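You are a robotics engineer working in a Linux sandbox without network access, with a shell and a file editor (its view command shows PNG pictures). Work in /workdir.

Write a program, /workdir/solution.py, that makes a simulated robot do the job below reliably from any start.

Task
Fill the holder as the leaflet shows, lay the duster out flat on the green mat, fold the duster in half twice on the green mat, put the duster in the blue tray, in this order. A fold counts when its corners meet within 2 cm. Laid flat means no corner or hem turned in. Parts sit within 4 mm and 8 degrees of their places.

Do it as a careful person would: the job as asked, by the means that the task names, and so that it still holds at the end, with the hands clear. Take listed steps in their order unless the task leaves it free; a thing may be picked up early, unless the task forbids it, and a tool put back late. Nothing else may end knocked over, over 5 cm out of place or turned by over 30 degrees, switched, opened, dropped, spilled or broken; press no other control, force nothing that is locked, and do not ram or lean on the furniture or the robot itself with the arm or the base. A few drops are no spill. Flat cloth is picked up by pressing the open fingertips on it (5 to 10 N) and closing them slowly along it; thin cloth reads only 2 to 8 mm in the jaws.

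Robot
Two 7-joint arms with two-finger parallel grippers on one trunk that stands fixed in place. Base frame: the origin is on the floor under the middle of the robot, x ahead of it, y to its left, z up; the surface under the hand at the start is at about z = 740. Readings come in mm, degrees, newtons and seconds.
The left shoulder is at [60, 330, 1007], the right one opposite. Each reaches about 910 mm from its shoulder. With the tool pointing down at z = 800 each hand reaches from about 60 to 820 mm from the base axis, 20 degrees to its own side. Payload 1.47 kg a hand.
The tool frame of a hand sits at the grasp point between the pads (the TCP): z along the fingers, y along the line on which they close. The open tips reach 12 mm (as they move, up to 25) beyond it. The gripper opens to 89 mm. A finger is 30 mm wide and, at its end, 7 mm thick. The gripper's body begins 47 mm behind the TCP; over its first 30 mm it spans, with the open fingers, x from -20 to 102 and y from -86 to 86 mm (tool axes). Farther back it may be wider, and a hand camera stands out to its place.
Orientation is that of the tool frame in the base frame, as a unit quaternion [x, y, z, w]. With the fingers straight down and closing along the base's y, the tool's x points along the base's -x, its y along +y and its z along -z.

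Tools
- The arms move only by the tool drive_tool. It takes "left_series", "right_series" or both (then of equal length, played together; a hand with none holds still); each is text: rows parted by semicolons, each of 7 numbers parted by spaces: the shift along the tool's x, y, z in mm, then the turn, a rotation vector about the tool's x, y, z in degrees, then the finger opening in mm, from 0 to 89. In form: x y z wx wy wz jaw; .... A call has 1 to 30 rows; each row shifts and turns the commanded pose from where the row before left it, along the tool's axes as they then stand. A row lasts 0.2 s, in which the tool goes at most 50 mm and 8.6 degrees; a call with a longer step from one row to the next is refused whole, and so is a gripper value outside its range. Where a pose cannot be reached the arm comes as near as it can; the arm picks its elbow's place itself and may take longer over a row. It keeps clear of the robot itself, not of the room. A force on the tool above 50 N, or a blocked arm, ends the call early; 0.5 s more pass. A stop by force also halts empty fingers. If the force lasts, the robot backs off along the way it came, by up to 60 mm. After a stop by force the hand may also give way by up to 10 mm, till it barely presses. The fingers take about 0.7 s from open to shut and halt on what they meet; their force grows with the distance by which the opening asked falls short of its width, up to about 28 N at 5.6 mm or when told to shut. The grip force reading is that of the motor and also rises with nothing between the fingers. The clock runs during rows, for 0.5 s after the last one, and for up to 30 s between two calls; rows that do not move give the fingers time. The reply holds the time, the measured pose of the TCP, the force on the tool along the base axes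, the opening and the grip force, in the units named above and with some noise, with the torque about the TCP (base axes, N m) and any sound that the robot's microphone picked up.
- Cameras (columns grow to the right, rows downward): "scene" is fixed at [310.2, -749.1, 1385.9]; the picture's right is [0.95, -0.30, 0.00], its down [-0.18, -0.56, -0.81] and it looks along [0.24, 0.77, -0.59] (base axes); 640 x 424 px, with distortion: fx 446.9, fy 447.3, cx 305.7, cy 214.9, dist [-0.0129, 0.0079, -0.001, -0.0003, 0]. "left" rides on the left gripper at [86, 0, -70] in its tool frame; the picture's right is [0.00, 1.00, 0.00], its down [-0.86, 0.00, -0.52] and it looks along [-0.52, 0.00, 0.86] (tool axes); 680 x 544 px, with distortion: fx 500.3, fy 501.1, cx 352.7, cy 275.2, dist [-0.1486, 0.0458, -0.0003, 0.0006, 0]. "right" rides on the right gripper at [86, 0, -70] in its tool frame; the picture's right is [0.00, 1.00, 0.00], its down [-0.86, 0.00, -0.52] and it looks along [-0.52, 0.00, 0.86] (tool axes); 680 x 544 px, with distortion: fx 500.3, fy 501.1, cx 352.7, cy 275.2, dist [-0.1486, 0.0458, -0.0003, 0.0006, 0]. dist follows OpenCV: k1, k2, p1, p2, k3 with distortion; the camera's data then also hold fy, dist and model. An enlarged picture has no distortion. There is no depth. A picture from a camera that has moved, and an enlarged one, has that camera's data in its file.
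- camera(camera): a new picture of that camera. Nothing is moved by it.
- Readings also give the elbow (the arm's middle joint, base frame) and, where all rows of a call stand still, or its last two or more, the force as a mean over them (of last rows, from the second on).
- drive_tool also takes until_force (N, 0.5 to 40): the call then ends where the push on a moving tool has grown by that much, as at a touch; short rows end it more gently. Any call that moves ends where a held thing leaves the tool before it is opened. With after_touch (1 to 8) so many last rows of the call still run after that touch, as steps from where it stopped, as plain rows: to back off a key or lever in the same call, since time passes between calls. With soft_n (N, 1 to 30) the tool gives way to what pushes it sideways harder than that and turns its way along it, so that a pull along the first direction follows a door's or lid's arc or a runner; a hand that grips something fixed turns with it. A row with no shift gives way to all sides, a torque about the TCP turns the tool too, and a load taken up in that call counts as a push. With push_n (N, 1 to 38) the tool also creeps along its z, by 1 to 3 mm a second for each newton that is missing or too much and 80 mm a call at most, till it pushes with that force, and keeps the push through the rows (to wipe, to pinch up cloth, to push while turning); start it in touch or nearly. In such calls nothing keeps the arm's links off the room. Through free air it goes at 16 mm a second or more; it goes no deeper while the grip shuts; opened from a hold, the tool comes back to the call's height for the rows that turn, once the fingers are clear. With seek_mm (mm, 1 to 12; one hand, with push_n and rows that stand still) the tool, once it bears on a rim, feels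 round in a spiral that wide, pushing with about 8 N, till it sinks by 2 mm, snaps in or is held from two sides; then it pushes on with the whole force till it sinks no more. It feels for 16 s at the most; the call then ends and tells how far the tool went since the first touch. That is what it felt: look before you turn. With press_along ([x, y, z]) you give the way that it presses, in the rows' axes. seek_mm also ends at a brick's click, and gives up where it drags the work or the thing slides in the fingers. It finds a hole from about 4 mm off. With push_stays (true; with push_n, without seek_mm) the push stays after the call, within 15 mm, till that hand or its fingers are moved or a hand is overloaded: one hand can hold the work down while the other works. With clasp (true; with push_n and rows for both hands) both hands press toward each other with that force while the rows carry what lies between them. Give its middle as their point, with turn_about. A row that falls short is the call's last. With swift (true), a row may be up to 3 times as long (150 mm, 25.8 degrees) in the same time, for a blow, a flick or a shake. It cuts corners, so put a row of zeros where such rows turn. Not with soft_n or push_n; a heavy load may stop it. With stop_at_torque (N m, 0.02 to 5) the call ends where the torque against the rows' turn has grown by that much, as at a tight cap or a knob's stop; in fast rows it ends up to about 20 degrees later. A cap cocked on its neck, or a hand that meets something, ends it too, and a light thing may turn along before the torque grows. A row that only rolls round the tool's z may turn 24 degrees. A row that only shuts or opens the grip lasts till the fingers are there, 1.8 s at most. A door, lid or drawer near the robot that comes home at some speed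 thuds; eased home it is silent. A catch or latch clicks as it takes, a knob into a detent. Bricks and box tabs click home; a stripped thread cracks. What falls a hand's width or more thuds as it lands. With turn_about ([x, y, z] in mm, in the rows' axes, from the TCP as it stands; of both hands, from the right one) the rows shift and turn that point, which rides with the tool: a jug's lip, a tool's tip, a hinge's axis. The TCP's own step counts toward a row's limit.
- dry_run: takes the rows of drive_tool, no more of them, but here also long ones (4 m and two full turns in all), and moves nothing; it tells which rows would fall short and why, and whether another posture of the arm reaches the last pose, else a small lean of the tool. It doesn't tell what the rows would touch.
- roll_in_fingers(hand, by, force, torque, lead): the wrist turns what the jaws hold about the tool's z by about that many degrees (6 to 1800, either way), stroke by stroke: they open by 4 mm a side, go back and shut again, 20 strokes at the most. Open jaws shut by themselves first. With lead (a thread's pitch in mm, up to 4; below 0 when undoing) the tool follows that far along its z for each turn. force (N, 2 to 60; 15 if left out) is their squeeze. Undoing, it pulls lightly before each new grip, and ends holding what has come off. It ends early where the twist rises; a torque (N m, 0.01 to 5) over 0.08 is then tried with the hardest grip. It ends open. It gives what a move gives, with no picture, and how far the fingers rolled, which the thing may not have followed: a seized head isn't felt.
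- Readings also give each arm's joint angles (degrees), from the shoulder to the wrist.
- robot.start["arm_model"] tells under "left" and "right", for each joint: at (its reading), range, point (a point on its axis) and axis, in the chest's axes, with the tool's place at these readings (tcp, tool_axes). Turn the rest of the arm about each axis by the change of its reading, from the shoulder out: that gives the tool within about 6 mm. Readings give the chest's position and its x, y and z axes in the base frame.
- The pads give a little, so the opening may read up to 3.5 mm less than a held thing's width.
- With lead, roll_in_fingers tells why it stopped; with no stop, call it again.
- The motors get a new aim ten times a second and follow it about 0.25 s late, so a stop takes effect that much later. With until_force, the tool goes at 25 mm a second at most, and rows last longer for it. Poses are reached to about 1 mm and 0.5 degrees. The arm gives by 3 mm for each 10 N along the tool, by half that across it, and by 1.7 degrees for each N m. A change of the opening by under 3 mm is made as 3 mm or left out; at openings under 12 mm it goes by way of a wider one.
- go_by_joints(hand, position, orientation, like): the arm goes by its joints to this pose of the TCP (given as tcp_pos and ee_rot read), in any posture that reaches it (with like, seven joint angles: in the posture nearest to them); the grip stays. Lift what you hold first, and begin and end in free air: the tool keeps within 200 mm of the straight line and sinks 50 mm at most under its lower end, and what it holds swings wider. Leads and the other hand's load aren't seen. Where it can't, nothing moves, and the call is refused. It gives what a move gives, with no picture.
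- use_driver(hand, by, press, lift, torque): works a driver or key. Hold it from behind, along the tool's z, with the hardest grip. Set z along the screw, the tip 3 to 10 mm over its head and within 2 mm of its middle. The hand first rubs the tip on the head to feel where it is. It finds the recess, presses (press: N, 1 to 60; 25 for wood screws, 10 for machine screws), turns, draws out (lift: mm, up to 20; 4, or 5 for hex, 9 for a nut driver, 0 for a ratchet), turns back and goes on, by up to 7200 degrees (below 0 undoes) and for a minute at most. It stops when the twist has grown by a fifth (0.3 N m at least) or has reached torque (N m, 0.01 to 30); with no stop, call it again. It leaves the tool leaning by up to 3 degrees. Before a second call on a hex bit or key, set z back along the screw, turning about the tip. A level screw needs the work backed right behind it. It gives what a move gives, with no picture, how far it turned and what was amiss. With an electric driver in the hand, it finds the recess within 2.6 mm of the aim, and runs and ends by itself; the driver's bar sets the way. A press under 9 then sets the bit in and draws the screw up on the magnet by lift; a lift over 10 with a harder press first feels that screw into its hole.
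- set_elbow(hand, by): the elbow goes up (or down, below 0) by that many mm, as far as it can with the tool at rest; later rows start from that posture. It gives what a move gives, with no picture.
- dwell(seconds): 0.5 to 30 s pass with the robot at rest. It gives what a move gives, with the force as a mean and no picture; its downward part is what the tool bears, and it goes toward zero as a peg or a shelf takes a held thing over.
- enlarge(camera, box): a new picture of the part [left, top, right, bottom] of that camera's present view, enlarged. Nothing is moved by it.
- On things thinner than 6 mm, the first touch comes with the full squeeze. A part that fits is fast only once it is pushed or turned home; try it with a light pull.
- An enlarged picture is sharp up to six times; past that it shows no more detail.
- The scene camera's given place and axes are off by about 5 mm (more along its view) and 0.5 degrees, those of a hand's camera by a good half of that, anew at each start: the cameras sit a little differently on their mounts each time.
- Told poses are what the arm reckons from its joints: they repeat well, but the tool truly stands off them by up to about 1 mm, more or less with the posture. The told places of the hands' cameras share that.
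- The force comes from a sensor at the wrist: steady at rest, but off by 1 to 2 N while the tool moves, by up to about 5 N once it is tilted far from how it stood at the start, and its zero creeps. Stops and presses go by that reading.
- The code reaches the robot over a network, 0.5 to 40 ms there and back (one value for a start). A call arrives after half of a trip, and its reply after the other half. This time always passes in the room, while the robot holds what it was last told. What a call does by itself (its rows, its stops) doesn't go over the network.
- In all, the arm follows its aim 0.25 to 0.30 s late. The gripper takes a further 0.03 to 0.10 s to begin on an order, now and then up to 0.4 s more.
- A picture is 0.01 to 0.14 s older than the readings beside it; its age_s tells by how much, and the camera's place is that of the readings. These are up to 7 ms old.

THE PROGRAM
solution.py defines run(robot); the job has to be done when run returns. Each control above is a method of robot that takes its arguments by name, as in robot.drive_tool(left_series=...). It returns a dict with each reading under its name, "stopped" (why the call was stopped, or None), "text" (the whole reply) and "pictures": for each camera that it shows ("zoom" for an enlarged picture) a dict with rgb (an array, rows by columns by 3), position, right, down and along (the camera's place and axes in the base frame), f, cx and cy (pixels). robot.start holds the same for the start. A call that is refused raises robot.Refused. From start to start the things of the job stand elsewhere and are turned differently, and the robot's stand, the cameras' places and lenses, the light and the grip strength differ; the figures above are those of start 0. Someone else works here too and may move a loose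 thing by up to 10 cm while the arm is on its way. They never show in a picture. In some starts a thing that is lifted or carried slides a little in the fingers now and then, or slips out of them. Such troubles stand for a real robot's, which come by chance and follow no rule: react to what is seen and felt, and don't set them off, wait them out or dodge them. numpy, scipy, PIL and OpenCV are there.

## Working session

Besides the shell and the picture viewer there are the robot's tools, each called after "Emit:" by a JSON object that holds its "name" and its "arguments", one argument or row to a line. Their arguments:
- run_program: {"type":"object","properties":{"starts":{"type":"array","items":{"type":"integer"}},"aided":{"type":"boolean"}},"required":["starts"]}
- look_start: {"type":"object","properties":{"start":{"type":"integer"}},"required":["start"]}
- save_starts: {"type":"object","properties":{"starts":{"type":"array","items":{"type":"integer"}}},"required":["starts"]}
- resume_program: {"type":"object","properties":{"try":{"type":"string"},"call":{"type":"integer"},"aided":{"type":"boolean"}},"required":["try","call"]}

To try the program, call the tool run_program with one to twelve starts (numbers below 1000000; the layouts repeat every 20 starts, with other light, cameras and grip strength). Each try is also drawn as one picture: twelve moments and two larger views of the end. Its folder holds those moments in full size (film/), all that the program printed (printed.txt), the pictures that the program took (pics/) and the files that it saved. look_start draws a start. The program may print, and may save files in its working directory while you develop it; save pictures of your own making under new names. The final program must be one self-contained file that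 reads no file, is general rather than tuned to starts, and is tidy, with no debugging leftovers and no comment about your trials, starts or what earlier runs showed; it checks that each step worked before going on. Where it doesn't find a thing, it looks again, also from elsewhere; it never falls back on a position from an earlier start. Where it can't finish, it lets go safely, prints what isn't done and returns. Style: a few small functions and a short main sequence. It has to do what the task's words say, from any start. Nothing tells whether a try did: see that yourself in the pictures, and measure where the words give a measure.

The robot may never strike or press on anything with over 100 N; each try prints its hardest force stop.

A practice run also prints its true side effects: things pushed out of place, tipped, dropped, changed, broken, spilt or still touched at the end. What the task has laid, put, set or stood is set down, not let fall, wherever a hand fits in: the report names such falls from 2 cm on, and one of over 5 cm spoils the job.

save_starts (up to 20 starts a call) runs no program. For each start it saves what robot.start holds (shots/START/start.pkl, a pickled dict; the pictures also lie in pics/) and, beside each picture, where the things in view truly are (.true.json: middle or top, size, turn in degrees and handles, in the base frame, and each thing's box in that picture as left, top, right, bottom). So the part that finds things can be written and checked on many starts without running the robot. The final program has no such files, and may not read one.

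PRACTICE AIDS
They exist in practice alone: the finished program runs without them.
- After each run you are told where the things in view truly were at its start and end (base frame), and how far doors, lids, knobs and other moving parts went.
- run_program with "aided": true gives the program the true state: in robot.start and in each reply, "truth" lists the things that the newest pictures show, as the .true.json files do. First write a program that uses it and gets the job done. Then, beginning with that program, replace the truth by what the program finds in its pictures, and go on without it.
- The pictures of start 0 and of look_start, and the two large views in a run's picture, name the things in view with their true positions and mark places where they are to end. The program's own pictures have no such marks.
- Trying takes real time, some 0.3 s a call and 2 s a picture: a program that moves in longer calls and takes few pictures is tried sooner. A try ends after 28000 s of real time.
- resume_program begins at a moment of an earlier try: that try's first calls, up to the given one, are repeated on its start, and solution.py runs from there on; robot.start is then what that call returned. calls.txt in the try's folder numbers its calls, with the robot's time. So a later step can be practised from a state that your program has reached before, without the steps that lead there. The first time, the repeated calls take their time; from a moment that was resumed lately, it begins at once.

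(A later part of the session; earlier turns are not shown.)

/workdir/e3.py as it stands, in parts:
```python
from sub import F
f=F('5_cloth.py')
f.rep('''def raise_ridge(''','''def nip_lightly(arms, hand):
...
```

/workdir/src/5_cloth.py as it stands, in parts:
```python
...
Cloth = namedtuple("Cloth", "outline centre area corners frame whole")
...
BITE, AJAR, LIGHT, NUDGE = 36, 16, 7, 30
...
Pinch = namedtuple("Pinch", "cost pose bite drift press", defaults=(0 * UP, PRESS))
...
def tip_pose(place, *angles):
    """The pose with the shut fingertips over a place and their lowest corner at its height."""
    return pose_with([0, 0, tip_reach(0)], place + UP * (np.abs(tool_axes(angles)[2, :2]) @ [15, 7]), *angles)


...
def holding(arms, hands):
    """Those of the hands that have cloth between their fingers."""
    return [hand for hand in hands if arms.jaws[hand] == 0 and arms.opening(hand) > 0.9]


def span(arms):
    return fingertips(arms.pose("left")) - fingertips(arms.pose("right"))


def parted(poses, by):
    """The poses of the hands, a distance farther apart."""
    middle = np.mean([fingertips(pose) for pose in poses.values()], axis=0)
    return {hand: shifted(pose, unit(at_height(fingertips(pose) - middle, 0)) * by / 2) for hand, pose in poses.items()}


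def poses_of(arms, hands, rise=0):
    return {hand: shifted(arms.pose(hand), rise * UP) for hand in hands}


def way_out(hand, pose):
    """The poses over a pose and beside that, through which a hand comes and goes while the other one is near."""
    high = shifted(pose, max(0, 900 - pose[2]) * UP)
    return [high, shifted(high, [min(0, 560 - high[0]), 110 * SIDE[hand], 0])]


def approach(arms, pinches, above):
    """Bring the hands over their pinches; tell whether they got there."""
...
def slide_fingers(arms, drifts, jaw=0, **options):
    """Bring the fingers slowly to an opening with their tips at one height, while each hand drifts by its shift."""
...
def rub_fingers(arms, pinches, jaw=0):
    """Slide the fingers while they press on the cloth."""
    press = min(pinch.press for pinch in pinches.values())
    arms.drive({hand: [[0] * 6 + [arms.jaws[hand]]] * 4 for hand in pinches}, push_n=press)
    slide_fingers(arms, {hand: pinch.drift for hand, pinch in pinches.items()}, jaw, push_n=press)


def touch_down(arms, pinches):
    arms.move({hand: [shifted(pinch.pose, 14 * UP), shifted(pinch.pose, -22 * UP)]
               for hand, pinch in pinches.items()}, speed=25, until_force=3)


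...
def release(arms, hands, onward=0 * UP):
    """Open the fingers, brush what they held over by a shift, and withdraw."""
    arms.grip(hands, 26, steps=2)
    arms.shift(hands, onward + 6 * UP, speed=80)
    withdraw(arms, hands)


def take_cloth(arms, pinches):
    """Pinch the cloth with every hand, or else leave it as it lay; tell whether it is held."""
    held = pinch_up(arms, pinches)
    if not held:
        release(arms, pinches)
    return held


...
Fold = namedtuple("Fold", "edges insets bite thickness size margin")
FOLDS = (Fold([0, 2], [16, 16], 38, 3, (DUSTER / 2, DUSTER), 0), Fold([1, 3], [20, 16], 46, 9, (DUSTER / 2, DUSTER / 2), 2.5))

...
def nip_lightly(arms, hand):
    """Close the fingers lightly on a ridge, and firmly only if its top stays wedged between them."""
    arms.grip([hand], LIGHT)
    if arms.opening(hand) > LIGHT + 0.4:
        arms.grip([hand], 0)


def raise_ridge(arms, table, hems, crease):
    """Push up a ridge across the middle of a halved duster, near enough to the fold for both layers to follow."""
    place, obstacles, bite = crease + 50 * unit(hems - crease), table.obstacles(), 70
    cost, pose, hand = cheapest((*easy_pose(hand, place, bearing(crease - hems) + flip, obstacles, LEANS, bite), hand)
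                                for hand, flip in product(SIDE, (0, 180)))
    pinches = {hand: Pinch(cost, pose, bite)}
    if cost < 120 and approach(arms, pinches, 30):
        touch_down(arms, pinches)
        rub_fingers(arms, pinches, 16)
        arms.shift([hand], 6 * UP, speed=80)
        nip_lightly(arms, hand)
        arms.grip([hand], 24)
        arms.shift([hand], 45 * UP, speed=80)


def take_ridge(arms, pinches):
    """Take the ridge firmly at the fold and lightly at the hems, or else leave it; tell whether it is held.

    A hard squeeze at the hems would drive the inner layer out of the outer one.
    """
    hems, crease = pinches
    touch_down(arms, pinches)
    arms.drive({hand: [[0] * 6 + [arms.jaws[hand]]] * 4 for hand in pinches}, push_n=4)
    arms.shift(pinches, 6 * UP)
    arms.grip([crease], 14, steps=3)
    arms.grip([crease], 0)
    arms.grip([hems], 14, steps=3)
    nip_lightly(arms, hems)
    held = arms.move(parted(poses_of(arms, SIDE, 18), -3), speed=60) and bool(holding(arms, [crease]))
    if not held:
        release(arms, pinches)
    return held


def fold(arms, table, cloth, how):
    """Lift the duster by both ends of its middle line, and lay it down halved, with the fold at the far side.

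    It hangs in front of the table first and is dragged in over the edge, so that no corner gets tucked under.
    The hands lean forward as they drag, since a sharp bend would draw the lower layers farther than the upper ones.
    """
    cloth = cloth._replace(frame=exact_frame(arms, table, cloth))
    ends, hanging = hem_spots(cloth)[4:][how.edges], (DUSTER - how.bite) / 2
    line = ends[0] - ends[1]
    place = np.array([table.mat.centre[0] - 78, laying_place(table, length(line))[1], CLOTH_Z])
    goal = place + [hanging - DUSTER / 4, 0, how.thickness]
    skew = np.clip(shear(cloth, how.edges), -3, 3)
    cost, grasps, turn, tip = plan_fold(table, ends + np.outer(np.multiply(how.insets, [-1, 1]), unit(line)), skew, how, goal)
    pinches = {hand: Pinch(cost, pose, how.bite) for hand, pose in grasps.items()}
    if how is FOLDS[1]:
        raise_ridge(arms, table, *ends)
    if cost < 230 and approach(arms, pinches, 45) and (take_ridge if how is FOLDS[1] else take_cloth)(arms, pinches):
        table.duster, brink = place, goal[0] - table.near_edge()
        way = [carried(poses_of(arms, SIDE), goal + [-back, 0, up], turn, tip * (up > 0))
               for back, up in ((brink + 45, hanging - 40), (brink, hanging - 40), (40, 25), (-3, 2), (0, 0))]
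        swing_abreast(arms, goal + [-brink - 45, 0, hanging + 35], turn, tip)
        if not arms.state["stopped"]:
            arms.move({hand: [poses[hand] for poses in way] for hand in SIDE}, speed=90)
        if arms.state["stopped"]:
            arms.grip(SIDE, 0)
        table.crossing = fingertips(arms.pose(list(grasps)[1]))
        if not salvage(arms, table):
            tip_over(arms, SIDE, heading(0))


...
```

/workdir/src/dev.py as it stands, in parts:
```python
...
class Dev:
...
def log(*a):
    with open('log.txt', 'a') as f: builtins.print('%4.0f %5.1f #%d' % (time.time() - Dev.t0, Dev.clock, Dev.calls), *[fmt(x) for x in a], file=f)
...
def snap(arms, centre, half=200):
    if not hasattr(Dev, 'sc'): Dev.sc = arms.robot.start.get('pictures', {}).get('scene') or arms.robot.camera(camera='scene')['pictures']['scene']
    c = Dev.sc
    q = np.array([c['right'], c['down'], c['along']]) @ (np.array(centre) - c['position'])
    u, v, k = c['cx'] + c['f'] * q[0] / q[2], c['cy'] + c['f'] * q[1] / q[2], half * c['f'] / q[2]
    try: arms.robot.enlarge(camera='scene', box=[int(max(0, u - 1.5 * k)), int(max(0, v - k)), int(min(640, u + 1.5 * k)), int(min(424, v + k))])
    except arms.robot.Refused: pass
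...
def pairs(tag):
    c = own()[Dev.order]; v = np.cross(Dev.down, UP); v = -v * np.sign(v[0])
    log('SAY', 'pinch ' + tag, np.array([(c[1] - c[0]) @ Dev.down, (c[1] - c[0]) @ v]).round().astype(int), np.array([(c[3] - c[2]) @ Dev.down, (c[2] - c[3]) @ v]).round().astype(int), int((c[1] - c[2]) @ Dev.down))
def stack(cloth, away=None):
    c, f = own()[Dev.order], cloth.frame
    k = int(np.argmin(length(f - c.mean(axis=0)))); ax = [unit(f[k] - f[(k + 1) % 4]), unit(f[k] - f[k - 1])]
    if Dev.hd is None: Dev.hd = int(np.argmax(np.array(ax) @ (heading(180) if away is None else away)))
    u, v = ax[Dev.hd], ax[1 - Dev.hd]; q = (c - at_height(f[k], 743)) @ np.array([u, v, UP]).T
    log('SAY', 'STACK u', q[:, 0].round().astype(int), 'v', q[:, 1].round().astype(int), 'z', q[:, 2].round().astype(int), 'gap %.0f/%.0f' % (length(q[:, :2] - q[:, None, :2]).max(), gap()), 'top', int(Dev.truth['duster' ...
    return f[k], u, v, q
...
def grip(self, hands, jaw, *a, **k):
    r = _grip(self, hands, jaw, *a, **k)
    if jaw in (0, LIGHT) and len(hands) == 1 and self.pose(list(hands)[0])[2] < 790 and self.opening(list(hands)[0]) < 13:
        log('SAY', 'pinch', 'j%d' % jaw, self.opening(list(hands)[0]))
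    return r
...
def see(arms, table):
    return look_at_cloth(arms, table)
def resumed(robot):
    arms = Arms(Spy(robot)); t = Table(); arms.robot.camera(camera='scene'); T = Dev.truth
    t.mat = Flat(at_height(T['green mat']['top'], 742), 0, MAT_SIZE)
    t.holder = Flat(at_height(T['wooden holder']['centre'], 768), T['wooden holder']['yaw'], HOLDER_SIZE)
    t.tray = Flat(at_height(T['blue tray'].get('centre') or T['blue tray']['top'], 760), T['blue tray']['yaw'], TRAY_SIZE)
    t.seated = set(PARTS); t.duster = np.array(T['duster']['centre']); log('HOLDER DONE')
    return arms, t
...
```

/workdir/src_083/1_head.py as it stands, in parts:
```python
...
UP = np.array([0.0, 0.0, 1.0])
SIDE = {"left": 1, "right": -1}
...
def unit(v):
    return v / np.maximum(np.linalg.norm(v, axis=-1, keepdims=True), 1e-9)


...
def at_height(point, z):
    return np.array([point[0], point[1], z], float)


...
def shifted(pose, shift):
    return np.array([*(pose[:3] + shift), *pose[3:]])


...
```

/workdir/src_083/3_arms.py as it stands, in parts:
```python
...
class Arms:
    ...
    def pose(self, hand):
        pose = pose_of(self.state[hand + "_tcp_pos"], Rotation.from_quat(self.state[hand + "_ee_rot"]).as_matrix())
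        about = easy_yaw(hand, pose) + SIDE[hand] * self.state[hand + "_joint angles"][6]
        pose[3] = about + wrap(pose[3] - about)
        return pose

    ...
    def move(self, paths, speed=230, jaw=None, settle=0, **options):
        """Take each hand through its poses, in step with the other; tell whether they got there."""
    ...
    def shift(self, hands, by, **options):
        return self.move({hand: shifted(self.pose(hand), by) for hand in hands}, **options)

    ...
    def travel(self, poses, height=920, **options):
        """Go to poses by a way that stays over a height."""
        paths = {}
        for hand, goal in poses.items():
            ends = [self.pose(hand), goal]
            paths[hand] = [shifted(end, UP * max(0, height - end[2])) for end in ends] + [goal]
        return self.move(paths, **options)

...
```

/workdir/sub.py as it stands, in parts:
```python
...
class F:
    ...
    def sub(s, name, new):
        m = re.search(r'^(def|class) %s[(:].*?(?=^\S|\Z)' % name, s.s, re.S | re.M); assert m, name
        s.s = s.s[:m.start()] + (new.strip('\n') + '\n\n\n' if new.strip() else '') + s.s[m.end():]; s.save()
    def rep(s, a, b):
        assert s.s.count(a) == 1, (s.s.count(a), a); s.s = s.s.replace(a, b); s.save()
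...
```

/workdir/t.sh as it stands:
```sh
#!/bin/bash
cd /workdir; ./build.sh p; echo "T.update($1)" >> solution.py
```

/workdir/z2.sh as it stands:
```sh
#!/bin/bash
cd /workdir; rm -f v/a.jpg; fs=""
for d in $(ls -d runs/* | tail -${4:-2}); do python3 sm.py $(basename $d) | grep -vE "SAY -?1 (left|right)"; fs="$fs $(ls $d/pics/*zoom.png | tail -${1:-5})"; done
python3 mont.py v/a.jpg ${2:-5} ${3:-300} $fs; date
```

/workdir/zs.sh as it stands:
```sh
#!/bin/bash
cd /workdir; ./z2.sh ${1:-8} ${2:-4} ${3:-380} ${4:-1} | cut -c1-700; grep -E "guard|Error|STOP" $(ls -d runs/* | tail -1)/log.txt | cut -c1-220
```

```bash
cd /workdir && ./zs.sh 2 4 440 2 | tail -5
```

```text
== 099_start210 pokes 0 seats 0 ups 0 stops 0 notes 0; end 177s
P[58,76,1,16,4] Pk0.2 Ps [3,-2] [2,5] 277 Prub [4,-3] [1,6] 224 Pj7 7.20 Pran [2,-6] [4,5] 240 Px [395,389,401,396] Pj0 0.00 Pj7 6.80 Phems [3,-6] [4,4] 228 Phigh [3,-6] [3,5] 209
== 100_start210 pokes 0 seats 0 ups 0 stops 0 notes 0; end 137s
P[58,76,0,16,4] Pk0.2 Ps [3,-2] [2,5] 277 Prub [3,-2] [1,6] 222 Pran [1,-3] [4,0] 252 Px [399,396,394,394] Pj0 0.00 Pj7 4.00 Phems [0,-2] [4,-1] 231 Phigh [0,-3] [4,0] 192
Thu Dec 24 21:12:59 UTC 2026
```

View /workdir/v/a.jpg

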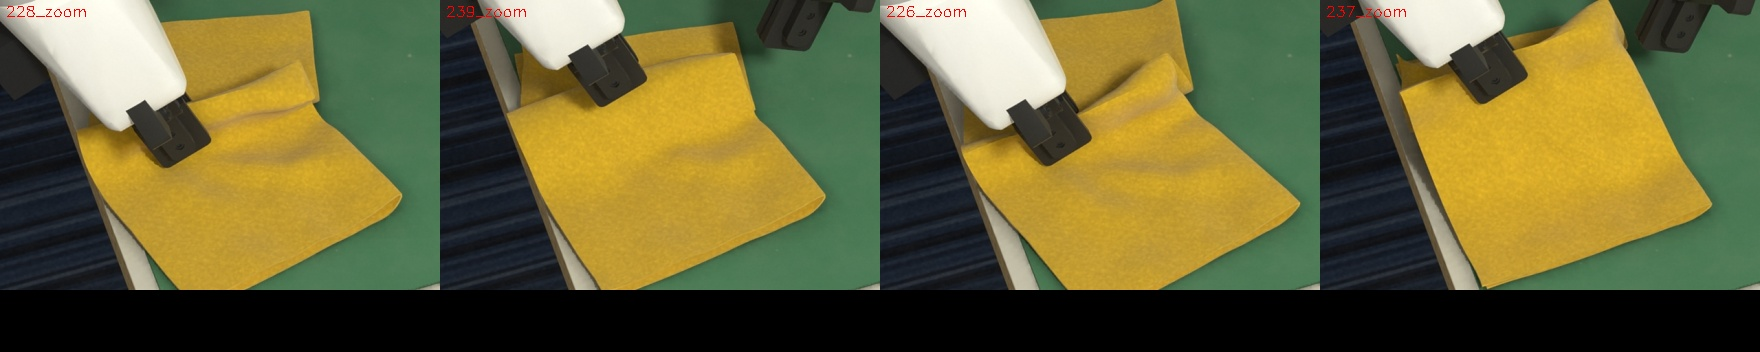

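```bash
cd /workdir && cp -r src src_085 && python3 - <<'E'
from sub import F
f=F('5_cloth.py')
f.sub('raise_ridge','''def raise_ridge(arms, hand, place, grasp):
    """Push up a ridge across a halved duster, and leave the hand astride it at a grasp; tell whether it got there."""
    gather = Pinch(0, tip_pose(place, grasp[3], 0, 0), 76)
    if not approach(arms, {hand: gather}, 30):
        return False
    touch_down(arms, {hand: gather})
    rub_fingers(arms, {hand: gather}, AJAR)
    grasp = shifted(grasp, (arms.pose(hand)[2] - gather.pose[2] + T['lift']) * UP)
    arms.shift([hand], 6 * UP, speed=80)
    arms.grip([hand], T['run'])
    return arms.move({hand: [shifted(arms.pose(hand), 6 * UP), shifted(grasp, 6 * UP), grasp]}, speed=60)
''')
f.sub('take_ridge','''def take_ridge(arms, pinches, place):
    """Take a ridge firmly at the fold and lightly nearer the hems, or else leave it; tell whether it is held.

    It is raised near enough to the fold for both layers to follow. A hard squeeze would drive the inner one out again.
    """
    hems, crease = pinches
    grasp = pinches[crease].pose
    high, aside = way_out(crease, grasp)
    if (raise_ridge(arms, hems, place, pinches[hems].pose) and arms.travel({crease: aside}, 900, jaw=pinches[crease].bite)
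            and arms.move({crease: [high, shifted(grasp, 40 * UP)]})):
        touch_down(arms, {crease: pinches[crease]})
        arms.shift([crease], 4 * UP)
        arms.grip([crease], 14, steps=2)
        arms.grip([crease], 0)
        slide_fingers(arms, {hems: T['slide'] * SIDE[hems] * unit(at_height(span(arms), 0))}, 14)
        nip_lightly(arms, hems)
    held = bool(holding(arms, [crease])) and arms.move(parted(poses_of(arms, SIDE, 18), -3), speed=60)
    if not held:
        release(arms, pinches)
    return held
''')
f.rep('''    if how is FOLDS[1]:
        raise_ridge(arms, table, *ends)
    if cost < 230 and approach(arms, pinches, 45) and (take_ridge if how is FOLDS[1] else take_cloth)(arms, pinches):
''','''    if cost < 230 and (take_ridge(arms, pinches, ends[1] + T['d'] * unit(line)) if how is FOLDS[1]
                       else approach(arms, pinches, 45) and take_cloth(arms, pinches)):
''')
f.rep('Fold([1, 3], [20, 16], 46, 9','Fold([1, 3], [48, 16], 46, 9')
E
cat sub.py | head -20
cat > src/p.py <<'E'
def ST(arms, tag, pic=False):
    arms.robot.camera(camera='scene'); pairs(tag)
    if pic: snap(arms, np.array([440, 20, 755]), 85)
_sa = swing_abreast
def swing_abreast(arms, *a):
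    ST(arms, 'g', True); _sa(arms, *a)
def run(robot):
    global FOLDS, exact_frame
    try:
        arms, table = resumed(robot); log('SAY', 'pinch', str(list(T.values())).replace(' ', ''))
        FOLDS = (FOLDS[0], FOLDS[1]._replace(insets=[T['inset'], 16]))
        Dev.inner = np.array([1, 0, 0, 1], bool)
        fr = np.array([[532.8,162.8,746],[395.4,162.2,746],[399.7,-114.1,746],[535.6,-112.2,746]]); cloth = Cloth(None, None, None, None, fr, True)
        exact_frame = lambda *a: fr
        fold(arms, table, cloth, FOLDS[1]); cloth = see(arms, table); stack(cloth)
    except Exception:
        import traceback; log(traceback.format_exc()[-500:])
    log('DONE')
T = dict(d=58, inset=48, run=26, lift=5, slide=6)
E
./t.sh ""
```

```text
import re
class F:
    def __init__(s, p): s.p = '/workdir/src/' + p; s.s = open(s.p).read()
    def sub(s, name, new):
        m = re.search(r'^(def|class) %s[(:].*?(?=^\S|\Z)' % name, s.s, re.S | re.M); assert m, name
        s.s = s.s[:m.start()] + (new.strip('\n') + '\n\n\n' if new.strip() else '') + s.s[m.end():]; s.save()
    def rep(s, a, b):
        assert s.s.count(a) == 1, (s.s.count(a), a); s.s = s.s.replace(a, b); s.save()
    def save(s): open(s.p, 'w').write(s.s)
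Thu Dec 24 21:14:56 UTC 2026
```

Emit:
{"name": "resume_program", "arguments": {
  "try": "085_start210",
  "call": 176,
  "aided": true
}}

```text
start 210: the program ran to its end; ended at 386 s after 17 calls; force stops 0; side effects: none; picture: runs/101_start210/film.png
truly, at the start (base frame, mm): wooden holder middle [657.0, 242.0, 755.0], turned 91.0 degrees; spray bottle middle [544.0, 30.0, 799.0], turned -5.0 degrees; glue stick middle [601.0, -8.0, 786.0], turned -28.0 degrees; grease pot middle [539.0, -52.0, 766.0], turned 179.0 degrees; oil bottle middle [701.0, -60.0, 791.0], turned 166.0 degrees; nozzle tube middle [586.0, 90.0, 774.0], turned -108.0 degrees; duster middle [490.0, 299.0, 756.0], its own corners [[583.0, 331.0, 741.0], [539.0, 268.0, 769.0], [398.0, 242.0, 741.0], [433.0, 376.0, 742.0]], 26% lying open; green mat top [547.0, 52.0, 742.0], turned -90.0 degrees; blue tray top [521.0, -259.0, 744.0], turned -94.0 degrees; blue tray middle [521.0, -259.0, 751.0], turned -94.0 degrees
truly, at the end (base frame, mm): wooden holder middle [683.0, 242.0, 755.0], turned 91.0 degrees; spray bottle middle [686.0, 152.0, 809.0], turned 16.0 degrees; glue stick middle [684.0, 197.0, 795.0], turned -88.0 degrees; grease pot middle [682.0, 246.0, 775.0], turned 169.0 degrees; oil bottle middle [683.0, 300.0, 799.0], turned -94.0 degrees; nozzle tube middle [682.0, 339.0, 781.0], turned -157.0 degrees; duster middle [464.0, 26.0, 747.0], its own corners [[403.0, -88.0, 744.0], [400.0, -85.0, 747.0], [406.0, 135.0, 754.0], [401.0, 137.0, 743.0]], 42% lying open; green mat top [547.0, 52.0, 742.0], turned -90.0 degrees; blue tray top [521.0, -259.0, 744.0], turned -94.0 degrees; blue tray middle [521.0, -259.0, 751.0], turned -94.0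 degrees
```

```bash
cd /workdir && ./zs.sh 2 4 440 1 | tail -5
```

```text
== 101_start210 pokes 0 seats 0 ups 0 stops 0 notes 0; end 81s
P[58,48,26,5,6] Pk0.2 Ps [3,-2] [2,5] 277 (26.0 88.5) 468>fold_second 39 #16 p1 d[4,3,3,2] e[138,222,137,219] GAP 225 [[2,-225,1],[-1,-222,4],[5,-2,11]]
!SAY STACK u [-3,-6,-2,-7] v [-218,-221,4,2] z [4,1,0,11] gap 225/225 top 34
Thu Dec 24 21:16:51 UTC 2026
```

View /workdir/v/a.jpg

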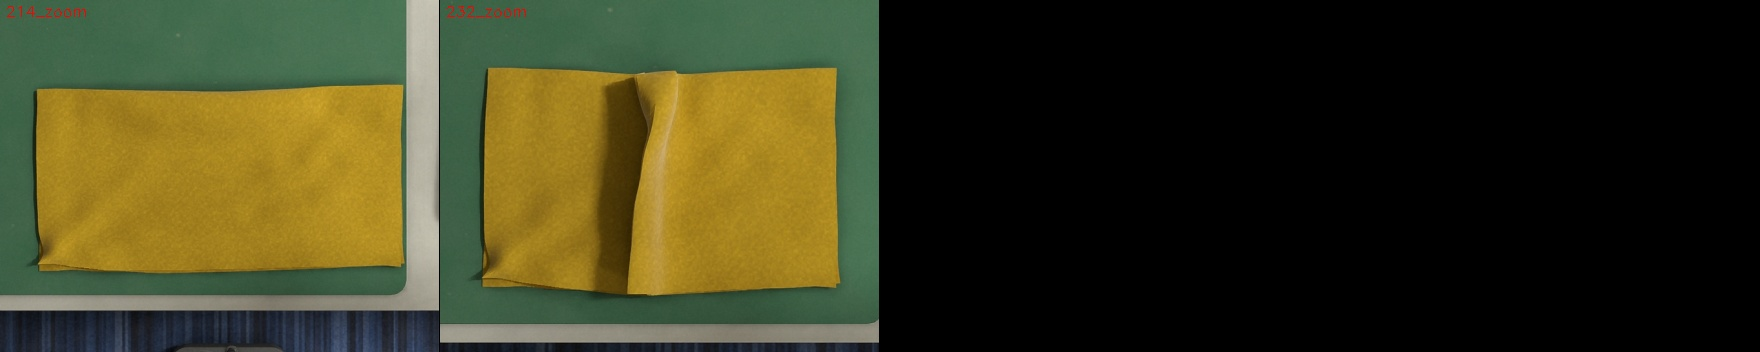

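```bash
cd /workdir; sed -E 's/ q \[[^]]*\]//' runs/101_start210/log.txt | cut -c1-150 | sed -n 5,22p
```

```text
   5 356.5 #2 SAY pinch s [3,-2] [2,5] 277
  10 360.1 #3   mv l [428.4,400.8,1060.5,-179.8,-14.6,-0.2] F [0.5,-0.3,0.4] w 88.50
  10 360.1 #3   mv r [477.2,25.4,801.0,-179.2,0.1,0.1] F [0.0,-0.3,0.8] w 76.00
  10 360.1 #3 approach {right:(0 [476.2,24.8,770.3,-179.3,0.0,0.0] 76 [0.0,0.0,0.0] 6.50)} 30 -> True
  15 362.7 #4   mv r [476.6,24.6,761.3,-179.2,-0.1,-0.3] F [-0.2,0.5,2.3] w 76.00 until_force
  15 362.7 #4   mv touch
  20 364.0 #5   mv r [476.6,24.2,760.7,-179.2,-0.2,-0.3] F [-0.9,0.7,6.0] w 76.80 push_n
  33 367.3 #6   mv r [477.3,23.6,769.2,-179.5,-0.5,-0.1] F [0.3,-0.6,6.6] w 15.20 push_n
  36 368.1 #7   mv r [476.0,24.5,772.9,-179.4,-0.3,-0.2] F [0.3,0.2,0.6] w 14.00
  41 369.2 #8   mv r [476.0,24.5,772.9,-179.4,-0.3,-0.2] F [0.4,0.1,0.6] w 26.50
  47 370.7 #9   mv r [433.6,24.3,779.2,-179.1,-29.8,0.1] F [-0.2,0.3,1.3] w 26.00
  47 370.7 #9 HELD (26.00 88.50) 468 
  58 372.7 #10   mv l [428.4,400.7,1060.4,-179.8,-14.6,-0.2] F [0.2,-0.2,0.2] w 25.50
  58 372.7 #10   mv r [433.3,24.0,778.6,-179.0,-29.7,0.1] F [0.2,0.2,1.2] w 26.00
  61 373.4 #11   mv l [428.0,400.4,1066.7,-179.8,-14.6,-0.2] F [0.4,-0.5,0.2] w 25.50
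  61 373.4 #11   mv r [433.5,23.8,784.4,-179.0,-29.7,0.1] F [0.2,0.1,0.8] w 26.00
  66 375.3 #12   mv l [428.1,511.3,1066.3,-179.8,-14.6,0.0] F [0.6,-0.1,0.2] w 25.50
  66 375.3 #12   mv r [432.9,-86.4,899.4,-179.0,-29.7,0.0] F [0.4,0.2,0.8] w 26.00
```

```bash
cd /workdir && ls && cat build.sh t.sh zs.sh && wc -l src/* && cat src/p.py
```

```text
base.py
build.sh
cn.py
e1.py
e2.py
e3.py
ed.py
ex.sh
f2.sh
f3.py
g1.py
heaps.py
last.sh
log.txt
mont.py
ov.py
pics
pk.py
runs
s2.sh
set.sh
sh.pkl
sh1.py
sh2.py
sh3.py
sh4.pkl
sh4.py
sh5.py
shots
sm.py
sm.sh
solution.py
src
src_021
src_022
src_027
src_044
src_065
src_069
src_075
src_083
src_085
start0
sub.py
t.sh
t1.py
t10.py
t11.py
t12.py
t13.py
t14.py
t15.py
t16.py
t17.py
t178.py
t18.py
t19.py
t2.py
t20.py
t21.py
t22.py
t23.py
t24.py
t25.py
t26.py
t27.py
t28.py
t3.py
t4.py
t5.py
t6.py
t7.py
t8.py
t9.py
tw.py
tw2.py
util.py
v
wp.py
z.sh
z2.sh
zs.sh
zz.sh
#!/bin/bash
cd /workdir; cat src/[1-9]_*.py src/dev.py src/${1:-x}.py > solution.py && python3 -c "import solution" && date
#!/bin/bash
cd /workdir; ./build.sh p; echo "T.update($1)" >> solution.py
#!/bin/bash
cd /workdir; ./z2.sh ${1:-8} ${2:-4} ${3:-380} ${4:-1} | cut -c1-700; grep -E "guard|Error|STOP" $(ls -d runs/* | tail -1)/log.txt | cut -c1-220
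   146 src/1_head.py
   292 src/2_vision.py
   208 src/3_arms.py
   390 src/4_holder.py
   740 src/5_cloth.py
    72 src/6_main.py
   180 src/dev.py
    38 src/e.py
    35 src/m.py
   716 src/old_5_corner_tow.txt
    19 src/p.py
    42 src/p_ridge.py
    42 src/p_slide.py
    34 src/p_stage.py
    12 src/q.py
    55 src/q_turn.py
    55 src/r.py
    58 src/r_brush.py
    64 src/r_trail.py
    13 src/ridge_old.py
    31 src/s.py
    11 src/x.py
    31 src/y.py
  3284 total
def ST(arms, tag, pic=False):
    arms.robot.camera(camera='scene'); pairs(tag)
    if pic: snap(arms, np.array([440, 20, 755]), 85)
_sa = swing_abreast
def swing_abreast(arms, *a):
    ST(arms, 'g', True); _sa(arms, *a)
def run(robot):
    global FOLDS, exact_frame
    try:
        arms, table = resumed(robot); log('SAY', 'pinch', str(list(T.values())).replace(' ', ''))
        FOLDS = (FOLDS[0], FOLDS[1]._replace(insets=[T['inset'], 16]))
        Dev.inner = np.array([1, 0, 0, 1], bool)
        fr = np.array([[532.8,162.8,746],[395.4,162.2,746],[399.7,-114.1,746],[535.6,-112.2,746]]); cloth = Cloth(None, None, None, None, fr, True)
        exact_frame = lambda *a: fr
        fold(arms, table, cloth, FOLDS[1]); cloth = see(arms, table); stack(cloth)
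    except Exception:
        import traceback; log(traceback.format_exc()[-500:])
    log('DONE')
T = dict(d=58, inset=48, run=26, lift=5, slide=6)
```

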